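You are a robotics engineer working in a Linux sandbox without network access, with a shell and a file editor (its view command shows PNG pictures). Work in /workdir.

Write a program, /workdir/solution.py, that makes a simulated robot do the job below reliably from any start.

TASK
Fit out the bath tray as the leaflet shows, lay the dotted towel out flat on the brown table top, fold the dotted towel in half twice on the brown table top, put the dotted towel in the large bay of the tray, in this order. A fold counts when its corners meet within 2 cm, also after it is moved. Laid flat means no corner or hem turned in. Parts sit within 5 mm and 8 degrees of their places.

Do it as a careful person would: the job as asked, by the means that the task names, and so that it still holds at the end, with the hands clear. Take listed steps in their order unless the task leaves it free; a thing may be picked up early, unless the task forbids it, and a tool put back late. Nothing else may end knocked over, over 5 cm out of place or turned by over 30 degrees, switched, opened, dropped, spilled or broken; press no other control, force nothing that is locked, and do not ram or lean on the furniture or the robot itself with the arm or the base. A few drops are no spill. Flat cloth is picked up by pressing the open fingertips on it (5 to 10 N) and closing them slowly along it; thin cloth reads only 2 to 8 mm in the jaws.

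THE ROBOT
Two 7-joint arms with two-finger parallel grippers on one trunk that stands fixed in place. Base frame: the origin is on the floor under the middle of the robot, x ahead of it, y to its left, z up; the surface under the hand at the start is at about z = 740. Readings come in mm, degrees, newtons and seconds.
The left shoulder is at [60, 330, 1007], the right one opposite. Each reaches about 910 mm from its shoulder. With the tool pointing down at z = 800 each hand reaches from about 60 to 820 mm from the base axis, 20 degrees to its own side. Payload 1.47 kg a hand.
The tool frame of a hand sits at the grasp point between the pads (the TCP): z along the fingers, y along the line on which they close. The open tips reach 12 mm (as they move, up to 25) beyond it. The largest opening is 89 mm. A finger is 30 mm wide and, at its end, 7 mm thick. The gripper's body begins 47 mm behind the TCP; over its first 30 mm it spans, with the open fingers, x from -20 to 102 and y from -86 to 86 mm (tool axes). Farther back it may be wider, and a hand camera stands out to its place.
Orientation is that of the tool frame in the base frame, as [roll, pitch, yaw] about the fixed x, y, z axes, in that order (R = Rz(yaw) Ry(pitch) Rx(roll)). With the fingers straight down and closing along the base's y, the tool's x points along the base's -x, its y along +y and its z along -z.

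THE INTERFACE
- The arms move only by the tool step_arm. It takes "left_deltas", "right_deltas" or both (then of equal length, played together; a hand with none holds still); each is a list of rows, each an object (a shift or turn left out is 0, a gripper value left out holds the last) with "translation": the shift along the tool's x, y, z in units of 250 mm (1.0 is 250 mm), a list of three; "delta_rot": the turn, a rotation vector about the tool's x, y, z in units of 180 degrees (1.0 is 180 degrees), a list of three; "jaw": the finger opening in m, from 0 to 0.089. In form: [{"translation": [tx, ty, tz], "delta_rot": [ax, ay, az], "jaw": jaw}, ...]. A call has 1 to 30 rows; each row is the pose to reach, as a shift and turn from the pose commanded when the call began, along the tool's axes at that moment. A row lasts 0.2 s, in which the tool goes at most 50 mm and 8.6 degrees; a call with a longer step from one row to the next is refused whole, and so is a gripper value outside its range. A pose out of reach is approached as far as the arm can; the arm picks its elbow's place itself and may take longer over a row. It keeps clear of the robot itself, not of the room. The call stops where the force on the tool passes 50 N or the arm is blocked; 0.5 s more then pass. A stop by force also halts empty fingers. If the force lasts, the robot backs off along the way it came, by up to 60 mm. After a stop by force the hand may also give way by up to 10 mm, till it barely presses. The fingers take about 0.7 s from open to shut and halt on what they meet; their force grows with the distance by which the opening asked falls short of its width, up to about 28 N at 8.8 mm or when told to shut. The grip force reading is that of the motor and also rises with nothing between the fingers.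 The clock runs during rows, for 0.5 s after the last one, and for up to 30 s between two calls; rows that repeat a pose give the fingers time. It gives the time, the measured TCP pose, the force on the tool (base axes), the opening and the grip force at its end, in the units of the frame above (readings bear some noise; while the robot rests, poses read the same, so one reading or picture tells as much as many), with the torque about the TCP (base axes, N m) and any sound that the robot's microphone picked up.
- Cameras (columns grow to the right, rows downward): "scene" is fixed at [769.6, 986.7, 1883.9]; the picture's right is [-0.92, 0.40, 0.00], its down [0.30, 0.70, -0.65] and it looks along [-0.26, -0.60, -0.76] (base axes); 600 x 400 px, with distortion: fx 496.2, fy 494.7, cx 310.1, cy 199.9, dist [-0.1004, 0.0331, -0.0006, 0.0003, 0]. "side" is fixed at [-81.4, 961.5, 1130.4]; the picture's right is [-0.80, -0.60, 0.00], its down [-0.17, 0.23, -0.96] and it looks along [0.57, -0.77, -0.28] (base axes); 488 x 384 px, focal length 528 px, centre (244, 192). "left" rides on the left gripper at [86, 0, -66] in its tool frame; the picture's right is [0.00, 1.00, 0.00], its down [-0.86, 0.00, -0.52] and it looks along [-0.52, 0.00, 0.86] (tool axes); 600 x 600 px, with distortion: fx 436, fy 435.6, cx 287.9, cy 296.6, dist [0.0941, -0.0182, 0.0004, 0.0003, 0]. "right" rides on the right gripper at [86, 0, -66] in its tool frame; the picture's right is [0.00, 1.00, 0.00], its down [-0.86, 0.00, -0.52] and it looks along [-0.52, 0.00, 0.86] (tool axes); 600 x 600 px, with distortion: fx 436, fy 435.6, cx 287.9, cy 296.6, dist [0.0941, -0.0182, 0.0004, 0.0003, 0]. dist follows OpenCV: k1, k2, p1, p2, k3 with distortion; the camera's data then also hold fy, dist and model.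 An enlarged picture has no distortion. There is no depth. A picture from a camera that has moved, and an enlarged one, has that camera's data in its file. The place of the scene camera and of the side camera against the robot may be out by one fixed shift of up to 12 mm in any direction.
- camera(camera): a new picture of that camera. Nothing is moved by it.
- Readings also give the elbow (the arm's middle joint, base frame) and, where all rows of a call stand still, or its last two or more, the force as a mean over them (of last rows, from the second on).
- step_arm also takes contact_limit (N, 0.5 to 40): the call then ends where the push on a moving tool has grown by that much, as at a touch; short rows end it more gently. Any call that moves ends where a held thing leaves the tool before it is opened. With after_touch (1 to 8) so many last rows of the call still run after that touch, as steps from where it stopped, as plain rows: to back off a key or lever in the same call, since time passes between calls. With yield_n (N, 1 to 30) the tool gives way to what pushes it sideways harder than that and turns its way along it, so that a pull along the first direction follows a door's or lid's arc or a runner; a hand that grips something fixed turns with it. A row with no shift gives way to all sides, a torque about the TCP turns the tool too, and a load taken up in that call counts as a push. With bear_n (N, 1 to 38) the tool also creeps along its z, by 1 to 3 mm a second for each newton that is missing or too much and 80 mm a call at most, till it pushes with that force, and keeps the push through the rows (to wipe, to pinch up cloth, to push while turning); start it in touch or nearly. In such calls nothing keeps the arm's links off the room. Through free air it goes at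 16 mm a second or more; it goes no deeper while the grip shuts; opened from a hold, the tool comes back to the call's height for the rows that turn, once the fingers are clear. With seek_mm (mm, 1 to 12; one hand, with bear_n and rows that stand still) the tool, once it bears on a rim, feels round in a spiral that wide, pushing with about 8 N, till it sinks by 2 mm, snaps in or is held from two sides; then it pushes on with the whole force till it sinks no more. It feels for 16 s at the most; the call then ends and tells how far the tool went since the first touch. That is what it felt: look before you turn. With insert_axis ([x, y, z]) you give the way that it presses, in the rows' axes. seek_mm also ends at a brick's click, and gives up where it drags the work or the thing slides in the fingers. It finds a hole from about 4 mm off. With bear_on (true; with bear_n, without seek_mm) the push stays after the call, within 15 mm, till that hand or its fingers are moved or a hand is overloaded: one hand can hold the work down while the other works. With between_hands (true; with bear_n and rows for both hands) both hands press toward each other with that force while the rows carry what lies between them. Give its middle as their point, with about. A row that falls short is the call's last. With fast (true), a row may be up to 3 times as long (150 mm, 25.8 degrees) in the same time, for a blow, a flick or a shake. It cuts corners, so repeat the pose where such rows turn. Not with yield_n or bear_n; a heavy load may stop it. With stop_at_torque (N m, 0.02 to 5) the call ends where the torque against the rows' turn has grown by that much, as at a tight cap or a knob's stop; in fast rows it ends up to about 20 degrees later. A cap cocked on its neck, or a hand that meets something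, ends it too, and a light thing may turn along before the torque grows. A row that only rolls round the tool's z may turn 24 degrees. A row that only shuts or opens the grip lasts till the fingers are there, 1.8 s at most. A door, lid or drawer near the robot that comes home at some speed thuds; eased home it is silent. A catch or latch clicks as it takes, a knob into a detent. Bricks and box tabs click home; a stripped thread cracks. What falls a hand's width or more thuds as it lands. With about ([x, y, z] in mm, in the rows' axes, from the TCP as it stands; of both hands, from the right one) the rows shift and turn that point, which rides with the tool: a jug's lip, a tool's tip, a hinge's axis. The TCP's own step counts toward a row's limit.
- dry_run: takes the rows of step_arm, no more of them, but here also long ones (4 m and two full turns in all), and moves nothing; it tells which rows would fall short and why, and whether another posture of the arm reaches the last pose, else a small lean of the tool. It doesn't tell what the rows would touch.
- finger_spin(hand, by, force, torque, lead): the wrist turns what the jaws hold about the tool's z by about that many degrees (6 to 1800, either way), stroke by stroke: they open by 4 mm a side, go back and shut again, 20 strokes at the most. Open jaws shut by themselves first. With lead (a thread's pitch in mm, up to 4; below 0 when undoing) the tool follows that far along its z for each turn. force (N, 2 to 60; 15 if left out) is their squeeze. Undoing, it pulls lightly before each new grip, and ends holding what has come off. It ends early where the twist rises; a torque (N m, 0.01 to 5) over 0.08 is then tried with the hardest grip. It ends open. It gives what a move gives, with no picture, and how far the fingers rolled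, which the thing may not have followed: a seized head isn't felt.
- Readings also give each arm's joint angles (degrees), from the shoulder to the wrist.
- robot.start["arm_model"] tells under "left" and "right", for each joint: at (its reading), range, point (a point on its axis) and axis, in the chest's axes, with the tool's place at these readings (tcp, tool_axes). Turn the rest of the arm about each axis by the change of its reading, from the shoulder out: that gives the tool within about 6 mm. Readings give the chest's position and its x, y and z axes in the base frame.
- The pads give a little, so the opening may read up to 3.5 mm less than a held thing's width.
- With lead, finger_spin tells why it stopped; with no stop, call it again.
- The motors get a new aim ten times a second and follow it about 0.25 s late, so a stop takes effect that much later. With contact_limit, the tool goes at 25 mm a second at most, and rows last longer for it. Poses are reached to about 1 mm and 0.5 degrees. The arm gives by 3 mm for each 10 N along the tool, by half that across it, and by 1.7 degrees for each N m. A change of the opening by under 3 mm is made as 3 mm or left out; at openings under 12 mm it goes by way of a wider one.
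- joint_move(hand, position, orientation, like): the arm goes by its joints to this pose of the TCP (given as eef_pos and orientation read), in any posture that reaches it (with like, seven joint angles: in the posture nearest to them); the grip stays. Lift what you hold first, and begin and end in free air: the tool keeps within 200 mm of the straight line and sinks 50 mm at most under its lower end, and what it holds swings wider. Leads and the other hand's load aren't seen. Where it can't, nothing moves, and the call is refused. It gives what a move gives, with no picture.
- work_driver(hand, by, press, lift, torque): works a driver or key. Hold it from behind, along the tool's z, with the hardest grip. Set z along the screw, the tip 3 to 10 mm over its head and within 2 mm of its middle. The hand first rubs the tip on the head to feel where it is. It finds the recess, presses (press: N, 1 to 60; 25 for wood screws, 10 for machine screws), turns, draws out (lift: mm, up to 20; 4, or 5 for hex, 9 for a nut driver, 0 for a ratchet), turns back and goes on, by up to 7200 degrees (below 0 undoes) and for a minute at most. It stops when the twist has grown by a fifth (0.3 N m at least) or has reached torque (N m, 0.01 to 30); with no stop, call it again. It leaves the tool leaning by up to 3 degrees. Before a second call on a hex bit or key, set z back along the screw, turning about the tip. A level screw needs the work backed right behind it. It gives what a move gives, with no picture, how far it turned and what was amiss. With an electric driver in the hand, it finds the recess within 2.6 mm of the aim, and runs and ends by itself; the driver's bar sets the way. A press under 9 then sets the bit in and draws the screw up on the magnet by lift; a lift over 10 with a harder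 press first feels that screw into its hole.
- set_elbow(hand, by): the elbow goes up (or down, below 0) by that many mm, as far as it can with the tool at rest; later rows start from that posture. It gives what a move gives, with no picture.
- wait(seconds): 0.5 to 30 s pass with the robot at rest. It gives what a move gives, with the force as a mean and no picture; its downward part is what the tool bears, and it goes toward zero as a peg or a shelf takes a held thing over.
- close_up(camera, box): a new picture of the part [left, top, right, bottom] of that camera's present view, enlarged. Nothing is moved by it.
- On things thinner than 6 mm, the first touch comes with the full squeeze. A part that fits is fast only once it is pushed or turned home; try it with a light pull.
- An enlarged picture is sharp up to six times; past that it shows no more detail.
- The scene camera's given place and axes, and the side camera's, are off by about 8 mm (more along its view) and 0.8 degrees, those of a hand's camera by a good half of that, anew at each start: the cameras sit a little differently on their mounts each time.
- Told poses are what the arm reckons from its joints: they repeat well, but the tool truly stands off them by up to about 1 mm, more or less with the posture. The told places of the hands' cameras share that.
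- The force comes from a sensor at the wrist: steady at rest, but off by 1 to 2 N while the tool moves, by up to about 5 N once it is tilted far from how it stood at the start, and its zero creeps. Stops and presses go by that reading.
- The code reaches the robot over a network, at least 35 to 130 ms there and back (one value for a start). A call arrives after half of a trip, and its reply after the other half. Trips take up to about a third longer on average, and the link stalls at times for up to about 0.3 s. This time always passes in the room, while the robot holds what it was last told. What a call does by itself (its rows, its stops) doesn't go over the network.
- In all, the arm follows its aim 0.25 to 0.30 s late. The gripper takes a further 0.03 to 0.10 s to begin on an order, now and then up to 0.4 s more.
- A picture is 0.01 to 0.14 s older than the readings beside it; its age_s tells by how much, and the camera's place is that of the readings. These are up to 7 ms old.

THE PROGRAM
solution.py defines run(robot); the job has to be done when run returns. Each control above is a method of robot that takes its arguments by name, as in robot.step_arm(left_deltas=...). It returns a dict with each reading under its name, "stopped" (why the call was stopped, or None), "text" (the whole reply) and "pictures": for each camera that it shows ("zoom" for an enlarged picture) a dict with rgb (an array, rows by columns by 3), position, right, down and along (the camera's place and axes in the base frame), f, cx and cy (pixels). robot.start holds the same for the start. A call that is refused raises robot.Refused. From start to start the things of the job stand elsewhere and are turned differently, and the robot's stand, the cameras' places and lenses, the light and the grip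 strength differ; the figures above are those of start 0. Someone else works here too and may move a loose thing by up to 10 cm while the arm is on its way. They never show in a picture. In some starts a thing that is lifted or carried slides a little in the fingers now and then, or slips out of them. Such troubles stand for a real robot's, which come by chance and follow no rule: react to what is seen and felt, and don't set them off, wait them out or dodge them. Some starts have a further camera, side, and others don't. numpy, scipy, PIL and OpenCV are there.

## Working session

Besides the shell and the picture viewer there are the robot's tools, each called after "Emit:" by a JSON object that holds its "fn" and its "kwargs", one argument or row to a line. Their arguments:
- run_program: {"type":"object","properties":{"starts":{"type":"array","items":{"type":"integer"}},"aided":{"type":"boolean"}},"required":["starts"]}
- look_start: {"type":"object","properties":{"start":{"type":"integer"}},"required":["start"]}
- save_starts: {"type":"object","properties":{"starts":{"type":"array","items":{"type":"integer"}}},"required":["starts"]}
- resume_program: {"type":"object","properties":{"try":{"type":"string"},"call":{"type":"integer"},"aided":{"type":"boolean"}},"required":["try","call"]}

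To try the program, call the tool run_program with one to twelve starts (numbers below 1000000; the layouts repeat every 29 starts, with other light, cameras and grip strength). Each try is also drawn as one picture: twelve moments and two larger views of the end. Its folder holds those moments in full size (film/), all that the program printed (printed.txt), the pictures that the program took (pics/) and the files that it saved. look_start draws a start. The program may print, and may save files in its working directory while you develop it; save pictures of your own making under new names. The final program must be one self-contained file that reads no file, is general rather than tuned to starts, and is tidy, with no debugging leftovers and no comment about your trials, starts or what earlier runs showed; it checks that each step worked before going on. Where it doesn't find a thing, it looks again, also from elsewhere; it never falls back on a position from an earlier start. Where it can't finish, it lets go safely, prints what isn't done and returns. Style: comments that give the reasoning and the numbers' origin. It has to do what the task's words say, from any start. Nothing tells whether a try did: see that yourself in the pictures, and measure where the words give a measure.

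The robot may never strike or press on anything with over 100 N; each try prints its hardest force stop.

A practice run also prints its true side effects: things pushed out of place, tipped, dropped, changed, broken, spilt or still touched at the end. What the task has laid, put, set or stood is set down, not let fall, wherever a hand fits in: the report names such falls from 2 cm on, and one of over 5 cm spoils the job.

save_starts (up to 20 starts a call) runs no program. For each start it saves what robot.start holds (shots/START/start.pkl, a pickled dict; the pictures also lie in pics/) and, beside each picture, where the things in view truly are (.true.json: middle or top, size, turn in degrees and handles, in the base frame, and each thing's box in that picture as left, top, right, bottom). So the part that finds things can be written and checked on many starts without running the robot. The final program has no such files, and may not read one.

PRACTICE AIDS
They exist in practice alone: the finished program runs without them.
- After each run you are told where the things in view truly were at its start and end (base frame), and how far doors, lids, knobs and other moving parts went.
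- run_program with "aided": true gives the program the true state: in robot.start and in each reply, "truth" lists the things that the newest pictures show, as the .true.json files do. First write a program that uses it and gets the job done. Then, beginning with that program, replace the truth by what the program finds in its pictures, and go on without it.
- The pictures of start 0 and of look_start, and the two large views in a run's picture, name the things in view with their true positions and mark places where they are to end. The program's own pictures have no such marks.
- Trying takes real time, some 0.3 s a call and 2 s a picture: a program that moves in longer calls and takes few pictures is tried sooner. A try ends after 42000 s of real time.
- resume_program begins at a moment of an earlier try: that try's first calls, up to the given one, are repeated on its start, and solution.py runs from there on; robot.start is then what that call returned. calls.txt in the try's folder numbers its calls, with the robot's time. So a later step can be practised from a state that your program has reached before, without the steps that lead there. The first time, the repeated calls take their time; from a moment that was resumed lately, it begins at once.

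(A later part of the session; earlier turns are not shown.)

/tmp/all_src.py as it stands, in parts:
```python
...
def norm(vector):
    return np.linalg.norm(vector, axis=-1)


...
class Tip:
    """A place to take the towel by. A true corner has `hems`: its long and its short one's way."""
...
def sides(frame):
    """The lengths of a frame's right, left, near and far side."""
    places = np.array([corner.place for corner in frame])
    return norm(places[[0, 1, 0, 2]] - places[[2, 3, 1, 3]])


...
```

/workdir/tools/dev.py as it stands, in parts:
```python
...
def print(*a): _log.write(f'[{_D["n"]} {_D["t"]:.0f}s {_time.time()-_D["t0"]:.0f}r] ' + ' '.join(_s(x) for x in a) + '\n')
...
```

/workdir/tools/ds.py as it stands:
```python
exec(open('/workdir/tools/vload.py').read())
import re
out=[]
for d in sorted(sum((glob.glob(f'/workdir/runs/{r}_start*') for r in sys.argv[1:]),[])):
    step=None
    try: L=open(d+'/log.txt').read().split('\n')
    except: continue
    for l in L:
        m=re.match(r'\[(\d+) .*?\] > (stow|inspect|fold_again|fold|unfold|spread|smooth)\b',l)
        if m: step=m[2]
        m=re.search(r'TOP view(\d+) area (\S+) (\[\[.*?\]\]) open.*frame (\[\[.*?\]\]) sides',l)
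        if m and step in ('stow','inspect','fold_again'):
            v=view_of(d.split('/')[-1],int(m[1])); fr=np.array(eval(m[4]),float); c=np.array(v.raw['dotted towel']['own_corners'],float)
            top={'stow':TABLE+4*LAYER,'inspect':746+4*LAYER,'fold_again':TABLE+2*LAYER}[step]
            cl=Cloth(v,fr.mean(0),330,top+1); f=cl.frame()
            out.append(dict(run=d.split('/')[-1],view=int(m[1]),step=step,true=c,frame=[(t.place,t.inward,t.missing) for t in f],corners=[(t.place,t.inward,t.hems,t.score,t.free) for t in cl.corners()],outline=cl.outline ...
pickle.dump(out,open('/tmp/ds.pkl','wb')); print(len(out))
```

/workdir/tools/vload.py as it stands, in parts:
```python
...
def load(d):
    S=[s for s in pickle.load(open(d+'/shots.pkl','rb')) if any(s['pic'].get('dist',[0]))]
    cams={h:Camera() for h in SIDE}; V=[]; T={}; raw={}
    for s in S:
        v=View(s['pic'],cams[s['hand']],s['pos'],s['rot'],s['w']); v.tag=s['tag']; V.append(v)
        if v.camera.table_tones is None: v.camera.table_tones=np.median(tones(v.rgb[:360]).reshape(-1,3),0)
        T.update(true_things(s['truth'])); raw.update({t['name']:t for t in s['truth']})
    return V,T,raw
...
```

```bash
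cd /workdir; ls /tmp/ds.pkl || python3 tools/ds.py 048 055 057 058 059; cat > tools/ins.py <<'E'
exec(open('/workdir/tools/vload.py').read())
D=pickle.load(open('/tmp/ds.pkl','rb'))
def gaps(c): return norm(c[:,None]-c).max(), norm((c[:,None]-c)[...,:2]).max()
for d in D:
    if d['step']!='inspect': continue
    fr=[Tip(p,i) for p,i,m in d['frame']]; s=sides(fr); c=d['true']; g3,g2=gaps(c)
    k=min(range(4),key=lambda k:norm(fr[k].place-c[:,:2].mean(0)))
    cs=[x for x in d['corners']]
    top=min(cs,key=lambda x:norm(x[0]-fr[k].place)) if cs else None
    o=np.argsort(c[:,2])
    print(d['run'][:3],d['run'][9:],d['view'],'k',k,'g3 %.0f g2 %.0f'%(g3,g2),'sides',s.round(),'miss %.0f'%d['frame'][k][2],'top',None if top is None else ((top[0]-fr[k].place).round(),round(top[3],2)),'true',(c[o]-[*fr[k].place,746]).round().astype(int).tolist())
E
python3 tools/ins.py
```

```text
/tmp/ds.pkl
048 296 89 k 0 g3 19 g2 16 sides [204. 198. 163. 157.] miss 9 top (array([3., 9.]), np.float64(0.99)) true [[10, -5, 1], [2, 1, 2], [-1, 7, 3], [7, 9, 14]]
048 297 91 k 0 g3 18 g2 16 sides [212. 199. 165. 155.] miss 8 top (array([12.,  9.]), np.float64(0.97)) true [[14, -1, 2], [5, 8, 4], [1, 8, 10], [15, 12, 14]]
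048 298 84 k 0 g3 13 g2 11 sides [209. 201. 158. 158.] miss 1 top (array([4., 5.]), np.float64(1.0)) true [[9, -5, 1], [4, -1, 4], [-1, -1, 5], [4, 4, 9]]
048 302 74 k 0 g3 26 g2 18 sides [209. 201. 161. 156.] miss 4 top (array([ 6., 10.]), np.float64(1.0)) true [[10, -6, 1], [5, 1, 1], [1, 4, 8], [7, 12, 20]]
048 304 80 k 0 g3 152 g2 151 sides [300. 328. 135. 127.] miss 28 top (array([28., -8.]), np.float64(0.63)) true [[1, 41, -5], [89, -33, 1], [92, -24, 8], [81, 118, 14]]
048 316 80 k 0 g3 178 g2 178 sides [355. 381. 159. 103.] miss 52 top (array([54., 17.]), np.float64(0.92)) true [[39, 28, -6], [151, -51, 1], [134, 126, 1], [116, -28, 1]]
048 320 76 k 0 g3 141 g2 138 sides [292. 279. 190. 128.] miss 25 top (array([ 5., 39.]), np.float64(0.72)) true [[-3, 45, -5], [78, -9, 1], [81, 3, 5], [74, 129, 28]]
055 322 82 k 0 g3 41 g2 40 sides [226. 198. 156. 160.] miss 0 top (array([-2., -1.]), np.float64(0.91)) true [[12, -4, 1], [2, 5, 6], [0, 1, 15], [40, 4, 20]]
055 323 79 k 3 g3 21 g2 15 sides [202. 208. 160. 158.] miss 5 top (array([-8., -4.]), np.float64(0.91)) true [[-15, -3, 1], [-16, -3, 4], [-1, -4, 5], [-10, -7, 21]]
055 324 74 k 0 g3 13 g2 12 sides [209. 202. 157. 158.] miss 2 top (array([6., 1.]), np.float64(1.0)) true [[11, -3, 1], [1, 3, 1], [1, 0, 2], [8, 1, 12]]
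055 325 87 k 3 g3 215 g2 215 sides [263. 272. 170. 157.] miss 9 top (array([-5., -2.]), np.float64(1.0)) true [[-24, -2, 1], [-20, 0, 6], [-7, -2, 6], [-217, -46, 21]]
055 326 78 k 0 g3 16 g2 15 sides [212. 201. 158. 160.] miss 0 top (array([9., 7.]), np.float64(1.0)) true [[12, -2, 1], [3, 1, 1], [-1, -3, 2], [10, 7, 7]]
055 327 83 k 3 g3 10 g2 4 sides [202. 205. 157. 158.] miss 2 top (array([-0., -2.]), np.float64(1.0)) true [[-2, -1, 1], [-1, 2, 2], [1, -1, 11], [-3, -2, 11]]
055 330 83 k 1 g3 133 g2 130 sides [373. 329. 129. 103.] miss 17 top (array([50., -1.]), np.float64(0.67)) true [[-4, -63, -5], [106, -62, 1], [68, -124, 2], [95, -148, 21]]
055 330 133 k 0 g3 11 g2 9 sides [206. 204. 166. 159.] miss 2 top (array([ 1., -1.]), np.float64(1.0)) true [[4, 7, 1], [1, 8, 3], [3, 4, 3], [4, -1, 8]]
055 334 76 k 0 g3 28 g2 28 sides [205. 204. 169. 159.] miss 4 top (array([-1.,  3.]), np.float64(1.0)) true [[-3, 22, 1], [7, -4, 1], [-2, 4, 3], [-1, 2, 5]]
055 335 82 k 1 g3 309 g2 285 sides [237. 276. 184. 147.] miss 15 top (array([46., -6.]), np.float64(0.92)) true [[18, -15, -139], [-9, -3, -119], [274, -39, 1], [209, -95, 1]]
055 335 121 k 3 g3 20 g2 20 sides [202. 212. 161. 156.] miss 12 top (array([-12.,  -3.]), np.float64(1.0)) true [[-2, -11, 1], [-19, -1, 2], [-14, 3, 4], [-13, -3, 13]]
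057 353 77 k 0 g3 15 g2 14 sides [210. 200. 161. 158.] miss 7 top (array([10.,  4.]), np.float64(1.0)) true [[12, -3, 1], [4, 3, 1], [0, 5, 2], [11, 4, 12]]
057 369 73 k 0 g3 18 g2 11 sides [209. 202. 160. 156.] miss 1 top (array([3., 3.]), np.float64(1.0)) true [[-1, 5, 1], [8, -1, 1], [-2, 0, 7], [6, 6, 18]]
057 370 80 k 0 g3 16 g2 16 sides [213. 192. 164. 156.] miss 13 top (array([11.,  8.]), np.float64(1.0)) true [[13, -2, 1], [6, 5, 2], [1, 8, 3], [12, 7, 13]]
057 375 78 k 0 g3 18 g2 14 sides [210. 198. 169. 156.] miss 9 top (array([7., 8.]), np.float64(1.0)) true [[9, 14, 1], [11, 0, 1], [11, 10, 15], [3, 9, 15]]
057 377 77 k 0 g3 20 g2 18 sides [212. 203. 163. 157.] miss 7 top (array([7., 5.]), np.float64(1.0)) true [[6, 2, 1], [15, -3, 1], [-1, 6, 10], [9, 5, 15]]
057 384 83 k 0 g3 11 g2 11 sides [208. 204. 158. 159.] miss 1 top (array([ 5., -1.]), np.float64(1.0)) true [[0, 6, 1], [7, -2, 1], [-1, 0, 6], [6, -1, 7]]
057 391 85 k 0 g3 20 g2 14 sides [207. 200. 162. 157.] miss 4 top (array([10., -0.]), np.float64(1.0)) true [[4, 14, 1], [7, 3, 1], [3, 5, 13], [13, 3, 15]]
058 407 83 k 3 g3 38 g2 37 sides [200. 208. 161. 181.] miss 13 top (array([-19.,  -0.]), np.float64(1.0)) true [[0, -31, 1], [0, -21, 1], [-4, -10, 1], [-21, -1, 11]]
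058 418 83 k 0 g3 16 g2 10 sides [209. 201. 159. 158.] miss 4 top (array([5., 6.]), np.float64(1.0)) true [[8, -1, 1], [-1, 3, 1], [0, 2, 2], [6, 6, 15]]
058 418 84 k 0 g3 16 g2 10 sides [210. 201. 160. 158.] miss 4 top (array([6., 7.]), np.float64(1.0)) true [[8, 0, 1], [-1, 4, 1], [-1, 2, 2], [6, 7, 15]]
058 419 91 k 0 g3 28 g2 28 sides [204. 202. 168. 158.] miss 1 top (array([ 1., -2.]), np.float64(1.0)) true [[1, 4, 1], [-6, 24, 2], [0, -3, 3], [2, -2, 6]]
058 419 92 k 0 g3 26 g2 26 sides [206. 202. 168. 159.] miss 2 top (array([ 2., -1.]), np.float64(1.0)) true [[2, 4, 1], [1, -2, 2], [-4, 24, 2], [3, 0, 4]]
058 423 76 k 0 g3 17 g2 15 sides [209. 204. 159. 156.] miss 3 top (array([ 9., -1.]), np.float64(0.99)) true [[-2, 6, 3], [8, -2, 3], [-4, 2, 9], [11, 0, 12]]
058 423 77 k 0 g3 17 g2 15 sides [209. 203. 160. 157.] miss 4 top (array([ 9., -0.]), np.float64(1.0)) true [[-1, 6, 2], [9, -2, 3], [-3, 2, 8], [12, 0, 12]]
058 424 102 k 0 g3 19 g2 17 sides [214. 201. 163. 159.] miss 8 top (array([11.,  3.]), np.float64(1.0)) true [[16, -2, 1], [11, 7, 2], [13, 4, 6], [2, 8, 9]]
058 424 103 k 0 g3 19 g2 17 sides [214. 201. 163. 159.] miss 8 top (array([11.,  3.]), np.float64(1.0)) true [[11, 7, 1], [15, -2, 1], [12, 4, 6], [1, 8, 8]]
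058 430 81 k 0 g3 17 g2 15 sides [212. 199. 163. 155.] miss 6 top (array([ 8., -1.]), np.float64(1.0)) true [[6, 13, 1], [15, 5, 1], [0, 5, 3], [11, 0, 10]]
058 430 82 k 0 g3 16 g2 15 sides [213. 197. 164. 156.] miss 6 top (array([ 9., -1.]), np.float64(1.0)) true [[7, 13, 1], [16, 5, 1], [1, 5, 3], [12, 0, 9]]
058 432 77 k 0 g3 11 g2 11 sides [209. 199. 158. 159.] miss 3 top (array([ 5., -2.]), np.float64(1.0)) true [[7, -3, 1], [-1, 4, 1], [2, -3, 3], [4, -3, 8]]
058 432 78 k 0 g3 11 g2 11 sides [209. 201. 158. 158.] miss 3 top (array([ 5., -1.]), np.float64(1.0)) true [[8, -3, 1], [0, 4, 1], [3, -3, 3], [5, -3, 8]]
058 434 80 k 0 g3 18 g2 13 sides [210. 200. 157. 157.] miss 6 top (array([7., 1.]), np.float64(1.0)) true [[10, -4, 1], [9, 2, 10], [5, 3, 11], [1, 6, 13]]
058 434 81 k 0 g3 17 g2 14 sides [210. 197. 156. 157.] miss 5 top (array([ 7., -0.]), np.float64(1.0)) true [[11, -6, 1], [10, 0, 9], [5, 1, 9], [1, 4, 11]]
059 435 84 k 0 g3 18 g2 17 sides [216. 191. 166. 157.] miss 10 top (array([5., 8.]), np.float64(0.84)) true [[18, -2, 1], [10, 12, 5], [16, 5, 6], [4, 8, 7]]
059 436 102 k 0 g3 12 g2 11 sides [211. 201. 158. 157.] miss 4 top (array([ 7., -0.]), np.float64(1.0)) true [[9, -1, 1], [1, 5, 2], [-1, 3, 3], [9, 1, 10]]
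059 438 79 k 0 g3 20 g2 10 sides [207. 204. 157. 157.] miss 2 top (array([5., 0.]), np.float64(1.0)) true [[9, -4, 1], [1, 2, 1], [0, -1, 4], [8, 1, 20]]
059 440 77 k 0 g3 19 g2 14 sides [210. 200. 164. 158.] miss 10 top (array([7., 7.]), np.float64(1.0)) true [[12, -2, 1], [7, 6, 1], [1, 7, 13], [8, 7, 16]]
059 441 75 k 0 g3 11 g2 9 sides [207. 202. 159. 156.] miss 4 top (array([4., 4.]), np.float64(1.0)) true [[9, -3, 1], [1, 1, 1], [0, 0, 3], [5, 4, 8]]
059 443 91 k 3 g3 22 g2 21 sides [200. 210. 159. 168.] miss 3 top (array([-1.,  0.]), np.float64(0.7)) true [[-2, -16, 1], [1, 0, 1], [-4, -8, 2], [-12, -17, 7]]
059 445 73 k 0 g3 16 g2 13 sides [208. 202. 156. 155.] miss 2 top (array([ 3., -1.]), np.float64(1.0)) true [[9, -3, 1], [-2, 3, 1], [2, -3, 4], [4, 1, 16]]
059 448 91 k 3 g3 30 g2 28 sides [201. 206. 159. 172.] miss 9 top (array([-11.,   2.]), np.float64(1.0)) true [[3, -22, 3], [0, -18, 3], [-3, -8, 7], [-15, 0, 14]]
059 451 80 k 0 g3 17 g2 16 sides [207. 205. 161. 153.] miss 6 top (array([13., -0.]), np.float64(1.0)) true [[7, 0, 2], [2, 8, 4], [0, 6, 6], [15, 0, 12]]
```

```bash
cd /workdir; cat > tools/ins2.py <<'E'
exec(open('/workdir/tools/vload.py').read())
D=pickle.load(open('/tmp/ds.pkl','rb'))
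def gaps(c): return norm(c[:,None]-c).max(), norm((c[:,None]-c)[...,:2]).max()
last=None
for n,d in enumerate(D):
    fr=[Tip(p,i) for p,i,m in d['frame']]; s=sides(fr); c=d['true']
    if d['step']!='fold_again' or (n+1<len(D) and D[n+1]['run']==d['run'] and D[n+1]['step']=='fold_again' and D[n+1]['view']-d['view']<4): continue
    nxt=[e for e in D[n+1:n+7] if e['run']==d['run'] and e['step']!='fold_again' and e['view']-d['view']<22]
    out=[]
    for k in (0,1):
        top=min(d['corners'],key=lambda x:norm(x[0]-fr[k].place)) if d['corners'] else None
        t=None if top is None or norm(top[0]-fr[k].place)>60 else (top[0]-fr[k].place).round().astype(int).tolist()
        p=c[np.argsort(norm(c[:,:2]-fr[k].place))[:2]]; p=p[np.argsort(p[:,2])]
        out.append(f'{"RL"[k]} ex{s[k]-160:3.0f} m{d["frame"][k][2]:3.0f} t{t} T{(p[1]-p[0]).round().astype(int).tolist()}')
    print(d['run'][:3],d['run'][9:],d['view'],' | '.join(out),'len %.0f'%s[2],'=>',[(e['step'][0],)+tuple(int(round(x)) for x in gaps(e['true'])) for e in nxt[:1]+nxt[-1:]])
E
python3 tools/ins2.py | cut -c1-200
```

```text
048 296 75 R ex -2 m  1 t[-2, -1] T[-5, -1, 3] | L ex -2 m  1 t[-2, 4] T[-1, 5, 7] len 414 => [('s', 15, 14), ('i', 19, 16)]
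048 297 77 R ex -3 m  2 t[-4, -2] T[-4, -4, 9] | L ex -1 m  2 t[3, 3] T[-2, 2, 8] len 413 => [('s', 17, 17), ('i', 18, 16)]
048 298 70 R ex  1 m  1 t[0, -1] T[-8, -2, 2] | L ex -1 m  2 t[-1, 0] T[0, 3, 2] len 411 => [('s', 13, 10), ('i', 13, 11)]
048 300 311 R ex -3 m  5 t[1, 1] T[8, 0, 9] | L ex  5 m 12 t[-2, -13] T[-11, -11, 5] len 415 => []
048 302 60 R ex  0 m  2 t[-3, 3] T[-8, 3, 3] | L ex -1 m  3 t[3, 4] T[0, 1, 1] len 413 => [('s', 20, 9), ('i', 26, 18)]
048 304 66 R ex -2 m  1 t[-1, -2] T[-3, -2, 2] | L ex -2 m  0 t[1, 2] T[3, 3, 5] len 412 => [('s', 16, 12), ('i', 152, 151)]
048 305 60 R ex -3 m  2 t[-2, -6] T[1, -5, 0] | L ex -2 m  8 t[1, -14] T[9, -11, 14] len 410 => []
048 307 60 R ex -0 m  2 t[-1, -1] T[-5, 2, 1] | L ex -2 m 10 t[-6, -24] T[10, -5, 13] len 410 => []
048 307 96 R ex -3 m  0 t[-5, 26] T[1, 15, 6] | L ex  1 m  4 t[7, 2] T[6, 3, 8] len 409 => []
048 310 156 R ex  4 m  7 t[18, -8] T[18, -9, 7] | L ex -2 m  3 t[9, -3] T[9, -7, 3] len 378 => []
048 310 175 R ex -1 m  1 t[3, 0] T[1, 2, 13] | L ex -2 m  1 t[-3, 0] T[-6, 0, 6] len 382 => [('s', 23, 18), ('s', 23, 18)]
048 311 111 R ex -0 m  4 t[2, -7] T[7, 4, 23] | L ex -4 m  5 t[2, -27] T[15, -10, 17] len 407 => []
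048 316 66 R ex -2 m  0 t[-2, 1] T[1, 2, 5] | L ex -1 m  0 t[0, 4] T[-1, 3, 6] len 412 => [('s', 25, 25), ('i', 178, 178)]
048 316 125 R ex  3 m  4 t[0, 2] T[-4, 2, 3] | L ex -2 m  2 t[-1, -1] T[-1, 1, 6] len 417 => [('s', 24, 15), ('s', 24, 15)]
048 320 62 R ex -1 m  0 t[0, -2] T[-3, -5, 4] | L ex  1 m  1 t[1, 2] T[-5, 2, 1] len 412 => [('s', 23, 21), ('i', 141, 138)]
055 322 67 R ex  3 m  8 t[-1, 9] T[18, -10, 0] | L ex  1 m  3 t[3, 0] T[-1, 7, 7] len 417 => [('s', 193, 193), ('i', 41, 40)]
055 323 65 R ex  1 m  1 t[-1, -2] T[-7, 1, 6] | L ex -2 m  5 t[5, -2] T[3, -1, 8] len 413 => [('s', 27, 25), ('i', 21, 15)]
055 324 60 R ex -1 m  0 t[-1, -1] T[0, 0, 2] | L ex -1 m  2 t[-1, 5] T[-1, 6, 3] len 410 => [('s', 19, 16), ('i', 13, 12)]
055 325 71 R ex  2 m 10 t[-2, 11] T[22, -11, 6] | L ex -1 m  3 t[3, 1] T[6, 10, 6] len 420 => [('s', 100, 100), ('i', 215, 215)]
055 326 64 R ex  1 m  5 t[-2, 7] T[15, -7, 1] | L ex -2 m  1 t[-2, 2] T[-3, 8, 2] len 411 => [('s', 82, 82), ('i', 16, 15)]
055 327 69 R ex  0 m  5 t[0, 3] T[-10, 8, 1] | L ex -0 m  1 t[-1, 1] T[0, 3, 2] len 410 => [('s', 17, 13), ('i', 10, 4)]
055 329 64 R ex -1 m  7 t[-3, 5] T[-15, 8, 8] | L ex -1 m  4 t[5, -1] T[3, 2, 8] len 417 => []
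055 329 69 R ex-11 m 22 t[-14, 36] T[-20, 7, 9] | L ex  0 m  4 t[5, 0] T[1, 3, 9] len 439 => []
055 330 68 R ex -2 m  4 t[-2, 3] T[17, -3, 0] | L ex -3 m  3 t[4, -1] T[0, 6, 7] len 415 => [('s', 67, 67), ('i', 133, 130)]
055 330 116 R ex -2 m  0 t[1, 8] T[3, 8, 1] | L ex -0 m  0 t[-1, 2] T[-5, -5, 3] len 404 => [('s', 17, 17), ('i', 11, 9)]
055 334 62 R ex -4 m  4 t[0, 6] T[2, 5, 2] | L ex  2 m  3 t[17, 2] T[17, 1, 11] len 408 => [('s', 31, 31), ('i', 28, 28)]
055 335 68 R ex  1 m  5 t[1, 7] T[-4, 9, 6] | L ex -1 m  1 t[3, 4] T[3, 4, 5] len 413 => [('s', 33, 32), ('i', 309, 285)]
055 335 107 R ex -2 m  1 t[-2, 0] T[-4, 1, 6] | L ex -4 m  0 t[-2, 1] T[0, 7, 2] len 414 => [('s', 27, 27), ('i', 20, 20)]
057 353 63 R ex -1 m  1 t[-1, -2] T[-3, -4, 3] | L ex  0 m  1 t[-1, 3] T[-2, 2, 1] len 407 => [('s', 15, 14), ('i', 15, 14)]
057 357 70 R ex -0 m  0 t[-1, -1] T[-9, -1, 1] | L ex -2 m  5 t[5, -2] T[5, -3, 8] len 414 => [('s', 25, 18), ('s', 94, 94)]
057 358 60 R ex -7 m  3 t[21, 20] T[5, 26, 4] | L ex -1 m  3 t[5, -1] T[2, -5, 12] len 409 => []
057 364 66 R ex-13 m  2 t[21, -5] T[-20, -17, 1] | L ex -1 m  1 t[3, 4] T[4, 2, 13] len 413 => []
057 364 95 R ex-11 m  1 t[-5, -4] T[13, 6, 2] | L ex  0 m  0 t[1, 4] T[0, 3, 1] len 410 => []
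057 369 59 R ex -3 m  4 t[0, -2] T[-2, 4, 1] | L ex -1 m  1 t[-1, 2] T[-2, 1, 1] len 411 => [('s', 20, 11), ('i', 18, 11)]
057 370 66 R ex -1 m  1 t[-2, -2] T[-4, -3, 3] | L ex  3 m  1 t[0, 1] T[-7, -4, 3] len 406 => [('s', 14, 14), ('i', 16, 16)]
057 375 64 R ex  2 m  2 t[0, -5] T[-5, -3, 3] | L ex -1 m  4 t[3, -1] T[3, -5, 5] len 412 => [('s', 15, 14), ('i', 18, 14)]
057 377 63 R ex  0 m  1 t[-2, -1] T[-6, -3, 3] | L ex -1 m  2 t[0, 0] T[1, -5, 0] len 417 => [('s', 16, 9), ('i', 20, 18)]
057 380 103 R ex -0 m  1 t[-1, -4] T[-3, -1, 6] | L ex -4 m  3 t[0, -4] T[-1, -5, 7] len 408 => []
057 384 69 R ex -1 m  2 t[-2, -2] T[-2, -2, 3] | L ex -1 m  4 t[1, 0] T[-4, -3, 0] len 411 => [('s', 14, 12), ('i', 11, 11)]
057 391 71 R ex -1 m  2 t[-2, -5] T[-5, -2, 8] | L ex -1 m  3 t[4, -1] T[3, -5, 4] len 411 => [('s', 24, 17), ('i', 20, 14)]
058 407 63 R ex -1 m  1 t[0, 0] T[-1, -5, 3] | L ex -0 m  0 t[-1, 3] T[-4, 1, 4] len 413 => [('s', 17, 17), ('i', 38, 37)]
058 409 74 R ex -1 m  3 t[-1, 5] T[-15, 7, 13] | L ex -2 m  2 t[0, 1] T[0, 6, 1] len 413 => [('s', 22, 18), ('s', 27, 23)]
058 409 108 R ex -6 m 10 t[0, 14] T[-1, 25, 0] | L ex  1 m  3 t[0, 3] T[-2, 1, 1] len 411 => []
058 418 68 R ex  1 m  0 t[-3, 1] T[-7, 3, 4] | L ex  2 m  2 t[2, 4] T[-5, 5, 2] len 413 => [('s', 24, 17), ('i', 16, 10)]
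058 419 76 R ex -4 m  2 t[-3, 2] T[-4, 3, 2] | L ex  1 m  1 t[15, 1] T[15, -4, 11] len 412 => [('s', 24, 24), ('i', 26, 26)]
058 423 61 R ex -1 m  1 t[0, -4] T[-4, -5, 2] | L ex  0 m  3 t[5, 1] T[-1, 3, 10] len 411 => [('s', 17, 17), ('i', 17, 15)]
058 424 69 R ex -4 m  0 t[-3, 1] T[2, -3, 2] | L ex  8 m  2 t[26, 0] T[29, -2, 2] len 411 => []
058 424 87 R ex -1 m  1 t[-1, -2] T[-1, 2, 0] | L ex  0 m  2 t[5, -1] T[2, 0, 9] len 414 => [('s', 15, 11), ('i', 19, 17)]
058 425 67 R ex  1 m  5 t[-1, 1] T[5, -3, 0] | L ex -4 m  1 t[-2, 0] T[-4, 9, 8] len 413 => [('s', 13, 7), ('s', 13, 9)]
058 426 67 R ex -2 m  1 t[-1, -6] T[-3, 0, 12] | L ex -2 m  2 t[5, 0] T[2, -3, 15] len 408 => [('s', 21, 9), ('s', 57, 56)]
058 426 103 R ex -1 m  2 t[4, 2] T[1, 6, 2] | L ex -2 m  1 t[-1, 3] T[-1, 2, 4] len 407 => []
058 430 66 R ex  0 m  0 t[0, -1] T[0, 1, 4] | L ex -0 m  3 t[4, -1] T[2, 6, 8] len 409 => [('s', 23, 11), ('i', 16, 15)]
058 432 62 R ex -1 m  1 t[-1, 3] T[-1, 4, 3] | L ex -0 m  1 t[0, 4] T[-1, 4, 1] len 412 => [('s', 19, 18), ('i', 11, 11)]
058 434 65 R ex  1 m  3 t[0, 1] T[-4, 4, 0] | L ex -2 m  1 t[-1, 3] T[2, -1, 14] len 408 => [('s', 13, 9), ('i', 17, 14)]
059 435 67 R ex -1 m  1 t[-2, 0] T[-5, -2, 4] | L ex -0 m  4 t[3, 1] T[3, 1, 9] len 416 => [('s', 12, 12), ('i', 18, 17)]
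059 435 71 R ex -4 m  2 t[3, -1] T[2, -1, 0] | L ex  1 m  2 t[2, 2] T[0, -3, 8] len 409 => [('s', 12, 12), ('i', 18, 17)]
059 436 89 R ex -2 m  0 t[-1, 0] T[-4, -3, 4] | L ex -0 m  0 t[-1, 2] T[-3, 1, 2] len 413 => [('s', 27, 18), ('i', 12, 11)]
059 437 65 R ex -8 m  4 t[-5, 8] T[-12, 7, 25] | L ex -3 m  6 t[0, -1] T[-6, -4, 0] len 418 => []
059 437 96 R ex -2 m 10 t[6, 15] T[0, -19, 2] | L ex -1 m  9 t[10, 0] T[10, 0, 3] len 421 => []
059 438 66 R ex -2 m  0 t[-2, 0] T[0, -1, 8] | L ex -1 m  1 t[1, 5] T[1, 3, 3] len 410 => [('s', 21, 16), ('i', 20, 10)]
059 440 64 R ex -2 m  1 t[-2, -2] T[-5, -4, 3] | L ex -1 m  6 t[6, -1] T[5, 1, 7] len 413 => [('s', 20, 13), ('i', 19, 14)]
059 441 62 R ex  0 m  2 t[-2, -2] T[-6, -4, 5] | L ex -3 m  1 t[-2, 1] T[-2, 3, 4] len 412 => [('s', 13, 11), ('i', 11, 9)]
059 443 68 R ex  2 m  1 t[0, 3] T[-7, 2, 1] | L ex  0 m  0 t[1, 5] T[-1, 3, 2] len 410 => [('s', 11, 11), ('s', 27, 26)]
059 443 72 R ex -3 m  5 t[5, 0] T[0, 0, 2] | L ex -0 m  1 t[1, 4] T[-2, 2, 2] len 408 => [('s', 11, 11), ('i', 22, 21)]
059 445 60 R ex -0 m  5 t[-3, 8] T[-7, 8, 1] | L ex -3 m  3 t[0, 0] T[-2, -11, 0] len 418 => [('s', 16, 8), ('i', 16, 13)]
059 448 73 R ex -2 m  1 t[0, 0] T[1, 6, 10] | L ex -3 m  2 t[5, 2] T[7, 0, 10] len 411 => [('s', 23, 12), ('i', 30, 28)]
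059 451 61 R ex -1 m  1 t[-2, 4] T[-2, 5, 0] | L ex -2 m  1 t[0, 2] T[-2, -8, 0] len 415 => [('s', 20, 13), ('i', 17, 16)]
059 451 67 R ex -4 m  5 t[3, 0] T[1, 1, 4] | L ex -2 m  1 t[-2, 3] T[1, 4, 2] len 408 => [('s', 20, 13), ('i', 17, 16)]
```

```bash
cd /workdir; cat src/a_rig.py; cat src/z_run.py
```

```text
"""Fit out the bath tray, lay the dotted towel flat, fold it twice and stow it in the tray.

Everything is found with the two hand cameras: the fixed cameras stand anywhere in the room
and are often hidden by the arms. Lengths are in mm, angles in degrees, forces in N, and
places are in the base frame unless a comment says otherwise.
"""
import contextlib
import itertools

import cv2
import numpy as np
from scipy.optimize import least_squares
from scipy.spatial import cKDTree
from scipy.spatial.transform import Rotation

TABLE = 740.0                       # height of the table top, from the robot's description
SIDE = {'left': 1, 'right': -1}     # sign of y on each arm's own side
OTHER = {'left': 'right', 'right': 'left'}
UP = np.array([0.0, 0.0, 1.0])
OPEN = 89.0                         # the largest finger opening


class Trouble(Exception):
    """A step did not work; the caller looks again and tries anew."""


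# A picture that shows nothing of use can also upset the arithmetic of a fit.
TROUBLES = (Trouble, ValueError, cv2.error)


# ---------------------------------------------------------------------------------------------
# Geometry
# ---------------------------------------------------------------------------------------------

def norm(vector):
    return np.linalg.norm(vector, axis=-1)


def unit(vector):
    vector = np.asarray(vector, float)
    return vector / (norm(vector)[..., None] + 1e-12)


def angle_of(vector):
    return np.degrees(np.arctan2(vector[1], vector[0]))


def toward(angle):
    """The level unit vector(s) at this angle from the base's x."""
    return np.stack([np.cos(np.radians(angle)), np.sin(np.radians(angle))], -1)


def wrap(angle, period=360):
    return (angle + period / 2) % period - period / 2


def turn(vector):
    """Rotation matrix for a rotation vector in degrees."""
    return cv2.Rodrigues(np.radians(np.asarray(vector, float)))[0]


def at_height(xy, z):
    """Level point(s), or the x and y of 3-D ones, put at height z."""
    xy = np.asarray(xy, float)[..., :2]
    return np.concatenate([xy, np.broadcast_to(z, xy.shape[:-1])[..., None]], -1)


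def grid(*axes):
    return np.stack(np.meshgrid(*axes, indexing='ij'), -1).reshape(-1, len(axes)).astype(float)


# ---------------------------------------------------------------------------------------------
# The arms
#
# A pose is [x, y, z, heading, lean x, lean y]. The heading is the direction of the tool's -x
# (the way the hand camera looks) with the fingers down; the lean then tips the fingers toward
# the base's x and y. Headings are not wrapped: they follow the last joint through its range.
# ---------------------------------------------------------------------------------------------

def tool_axes(pose):
    return turn([pose[5], -pose[4], 0]) @ turn(UP * pose[3]) @ np.diag([-1.0, 1.0, -1.0])


def pose_from(place, axes, near):
    """The pose with these tool axes whose heading is within half a turn of `near`."""
    lean = unit(axes[:2, 2]) * np.degrees(np.arccos(np.clip(-axes[2, 2], -1, 1)))
    heading = angle_of(-turn([-lean[1], lean[0], 0]) @ axes[:, 0])
    return np.array([*place, near + wrap(heading - near), *lean])


def shifted(pose, shift):
    return np.array([*(np.asarray(pose[:3]) + shift), *pose[3:]])


def lifted_to(pose, z):
    return np.array([pose[0], pose[1], z, *pose[3:]])


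def tip_length(opening):
    """How far the tips reach past the TCP: they swing on 55 mm links, from 12 (open) to 25."""
    return np.sqrt(55 ** 2 - (opening / 2 - 9) ** 2) - 30


def shoulder(hand):
    return np.array([60.0, SIDE[hand] * 330.0, 1007.0])


def wrist_roll(hand, pose):
    """About the last joint's angle; it is 0 with the camera on the side away from the shoulder."""
    return SIDE[hand] * (pose[3] - angle_of(pose[:3] - shoulder(hand))) - 180


def in_range(hand, pose):
    """The same pose, with the heading that lies within the last joint's one turn."""
    pose = np.array(pose, float)
    roll = wrist_roll(hand, pose)
    pose[3] += SIDE[hand] * (wrap(roll) - roll)
    return pose


def off_the_stops(hand, pose):
    """About the same pose, turned back as far as needed to keep the last joint off its stops."""
    roll = wrist_roll(hand, pose)
    return pose + np.eye(6)[3] * SIDE[hand] * (np.clip(roll, -158, 158) - roll)


def spare_reach(hand, pose):
    """How much farther the arm could stretch.

    From arm_model: the wrist's centre lies 247 behind the TCP and 76 to the shoulder's side of
    the tool's axis, and upper arm and forearm are 649 long together.
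    """
    along = tool_axes(pose)[:, 2]
    back = shoulder(hand) - (pose[:3] - 247 * along)
    return 649 - norm(back - 76 * unit(back - along * (back @ along)))


def reachable(hand, pose):
    """Neither stretched out nor folded up, and 10 degrees short of the last joint's stops."""
    return 5 < spare_reach(hand, pose) < 505 and abs(wrist_roll(hand, pose)) < 165


class Arms:
    """Moves the hands through poses and keeps the latest readings."""

    def __init__(self, robot):
        self.robot = robot
        self.readings = robot.start

    def call(self, control, **arguments):
        try:
            reply = getattr(self.robot, control)(**arguments)
        except self.robot.Refused as refusal:
            raise Trouble(f'{control} was refused: {refusal}') from refusal
        if 'left_eef_pos' in reply:
            self.readings = reply
        return reply

    def place(self, hand):
        return np.array(self.readings[hand + '_eef_pos'])

    def axes(self, hand):
        angles = self.readings[hand + '_orientation']
        return Rotation.from_euler('xyz', angles, degrees=True).as_matrix()

    def opening(self, hand):
        return self.readings[hand + '_gripper_width']

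    def force(self, hand):
        return np.array(self.readings[hand + '_contact_force'])

    def pose(self, hand):
        roll = self.readings[hand + '_joint angles'][6]
        near = angle_of(self.place(hand) - shoulder(hand)) + SIDE[hand] * (180 + roll)
        return pose_from(self.place(hand), self.axes(hand), near)

    def row(self, hand, pose, opening):
        axes = self.axes(hand)
        spin = Rotation.from_matrix(axes.T @ tool_axes(pose)).as_rotvec() / np.pi
        row = {'translation': ((pose[:3] - self.place(hand)) @ axes / 250).tolist(),
               'delta_rot': spin.tolist()}
        if opening is not None:
            row['jaw'] = float(opening) / 1000
        return row

    def play(self, paths, openings, **options):
        """Run one pose a row, 30 rows a call; gives the reason if the robot stopped early."""
        for first in range(0, len(openings), 30):
            part = slice(first, first + 30)
            rows = {hand + '_deltas': [self.row(hand, *aim)
                                       for aim in zip(path[part], openings[part])]
                    for hand, path in paths.items()}
            stopped = self.call('step_arm', **rows, **options)['stopped']
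            if stopped:
                return stopped
        return None

    def glide(self, ways, step=45.0, opening=None, **options):
        """Move each hand in straight lines through its poses, the hands keeping in step.

        A row may go 50 mm and 8.6 degrees; the rest is room for the gap between the measured
        and the commanded pose.
        """
        ways = {hand: np.vstack([self.pose(hand), way]) for hand, way in ways.items()}
        legs = np.diff(list(ways.values()), axis=1)
        counts = np.maximum(norm(legs[..., :3]) / step,
                            (abs(legs[..., 3]) + norm(legs[..., 4:])) / 7.7).max(0)
        marks = np.concatenate([[0], np.cumsum(np.floor(counts) + 1)])
        ticks = np.arange(1, marks[-1] + 1)
        paths = {hand: np.stack([np.interp(ticks, marks, column) for column in way.T], 1)
                 for hand, way in ways.items()}
        return self.play(paths, [opening] * len(ticks), **options)

    def move(self, ways, slack=12, **options):
        """Glide, and insist on arriving."""
        stopped = self.glide(ways, **options)
        if stopped:
            raise Trouble(f'the move was stopped: {stopped}')
        for hand, way in ways.items():
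            if norm(np.atleast_2d(way)[-1, :3] - self.place(hand)) > slack:
                raise Trouble(f'the {hand} hand fell short')

    def by_joints(self, hand, pose):
        """Go to a pose, or stay at it, with the elbow upright over the shoulder."""
        angles = Rotation.from_matrix(tool_axes(pose)).as_euler('xyz', degrees=True)
        bearing = -SIDE[hand] * angle_of(pose[:3] - shoulder(hand))
        self.call('joint_move', hand=hand, position=pose[:3].tolist(), orientation=angles.tolist(),
                  like=[float(bearing), -20, 0, 110, 0, 70, float(wrist_roll(hand, pose))])

    def mind_elbow(self, hand):
        """As the hand turns, its elbow drifts sideways and down, toward whatever stands there."""
        aside = toward(angle_of(self.place(hand) - shoulder(hand)) + 90)
        if abs((self.readings[hand + '_elbow'] - shoulder(hand))[:2] @ aside) > 120:
            with contextlib.suppress(Trouble):
                self.call('set_elbow', hand=hand, by=300)

    def grip(self, opening, *hands):
        self.call('step_arm', **{hand + '_deltas': [{'jaw': opening / 1000}] for hand in hands})


def run(robot):
    cell = Cell(robot)
    for _ in range(3):
        try:
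            cell.survey()
            break
        except TROUBLES as trouble:
            print(f'Trying again: {trouble}.')
    else:
        print('Not done: the table could not be surveyed, so nothing was touched.')
        return
    for shape in Fitter(cell).fit_out():
        print(f'Not done: the {shape.name} is not in its place.')
    if not Folder(cell).run():
        print('Not done: the towel does not lie folded in the large bay.')
```

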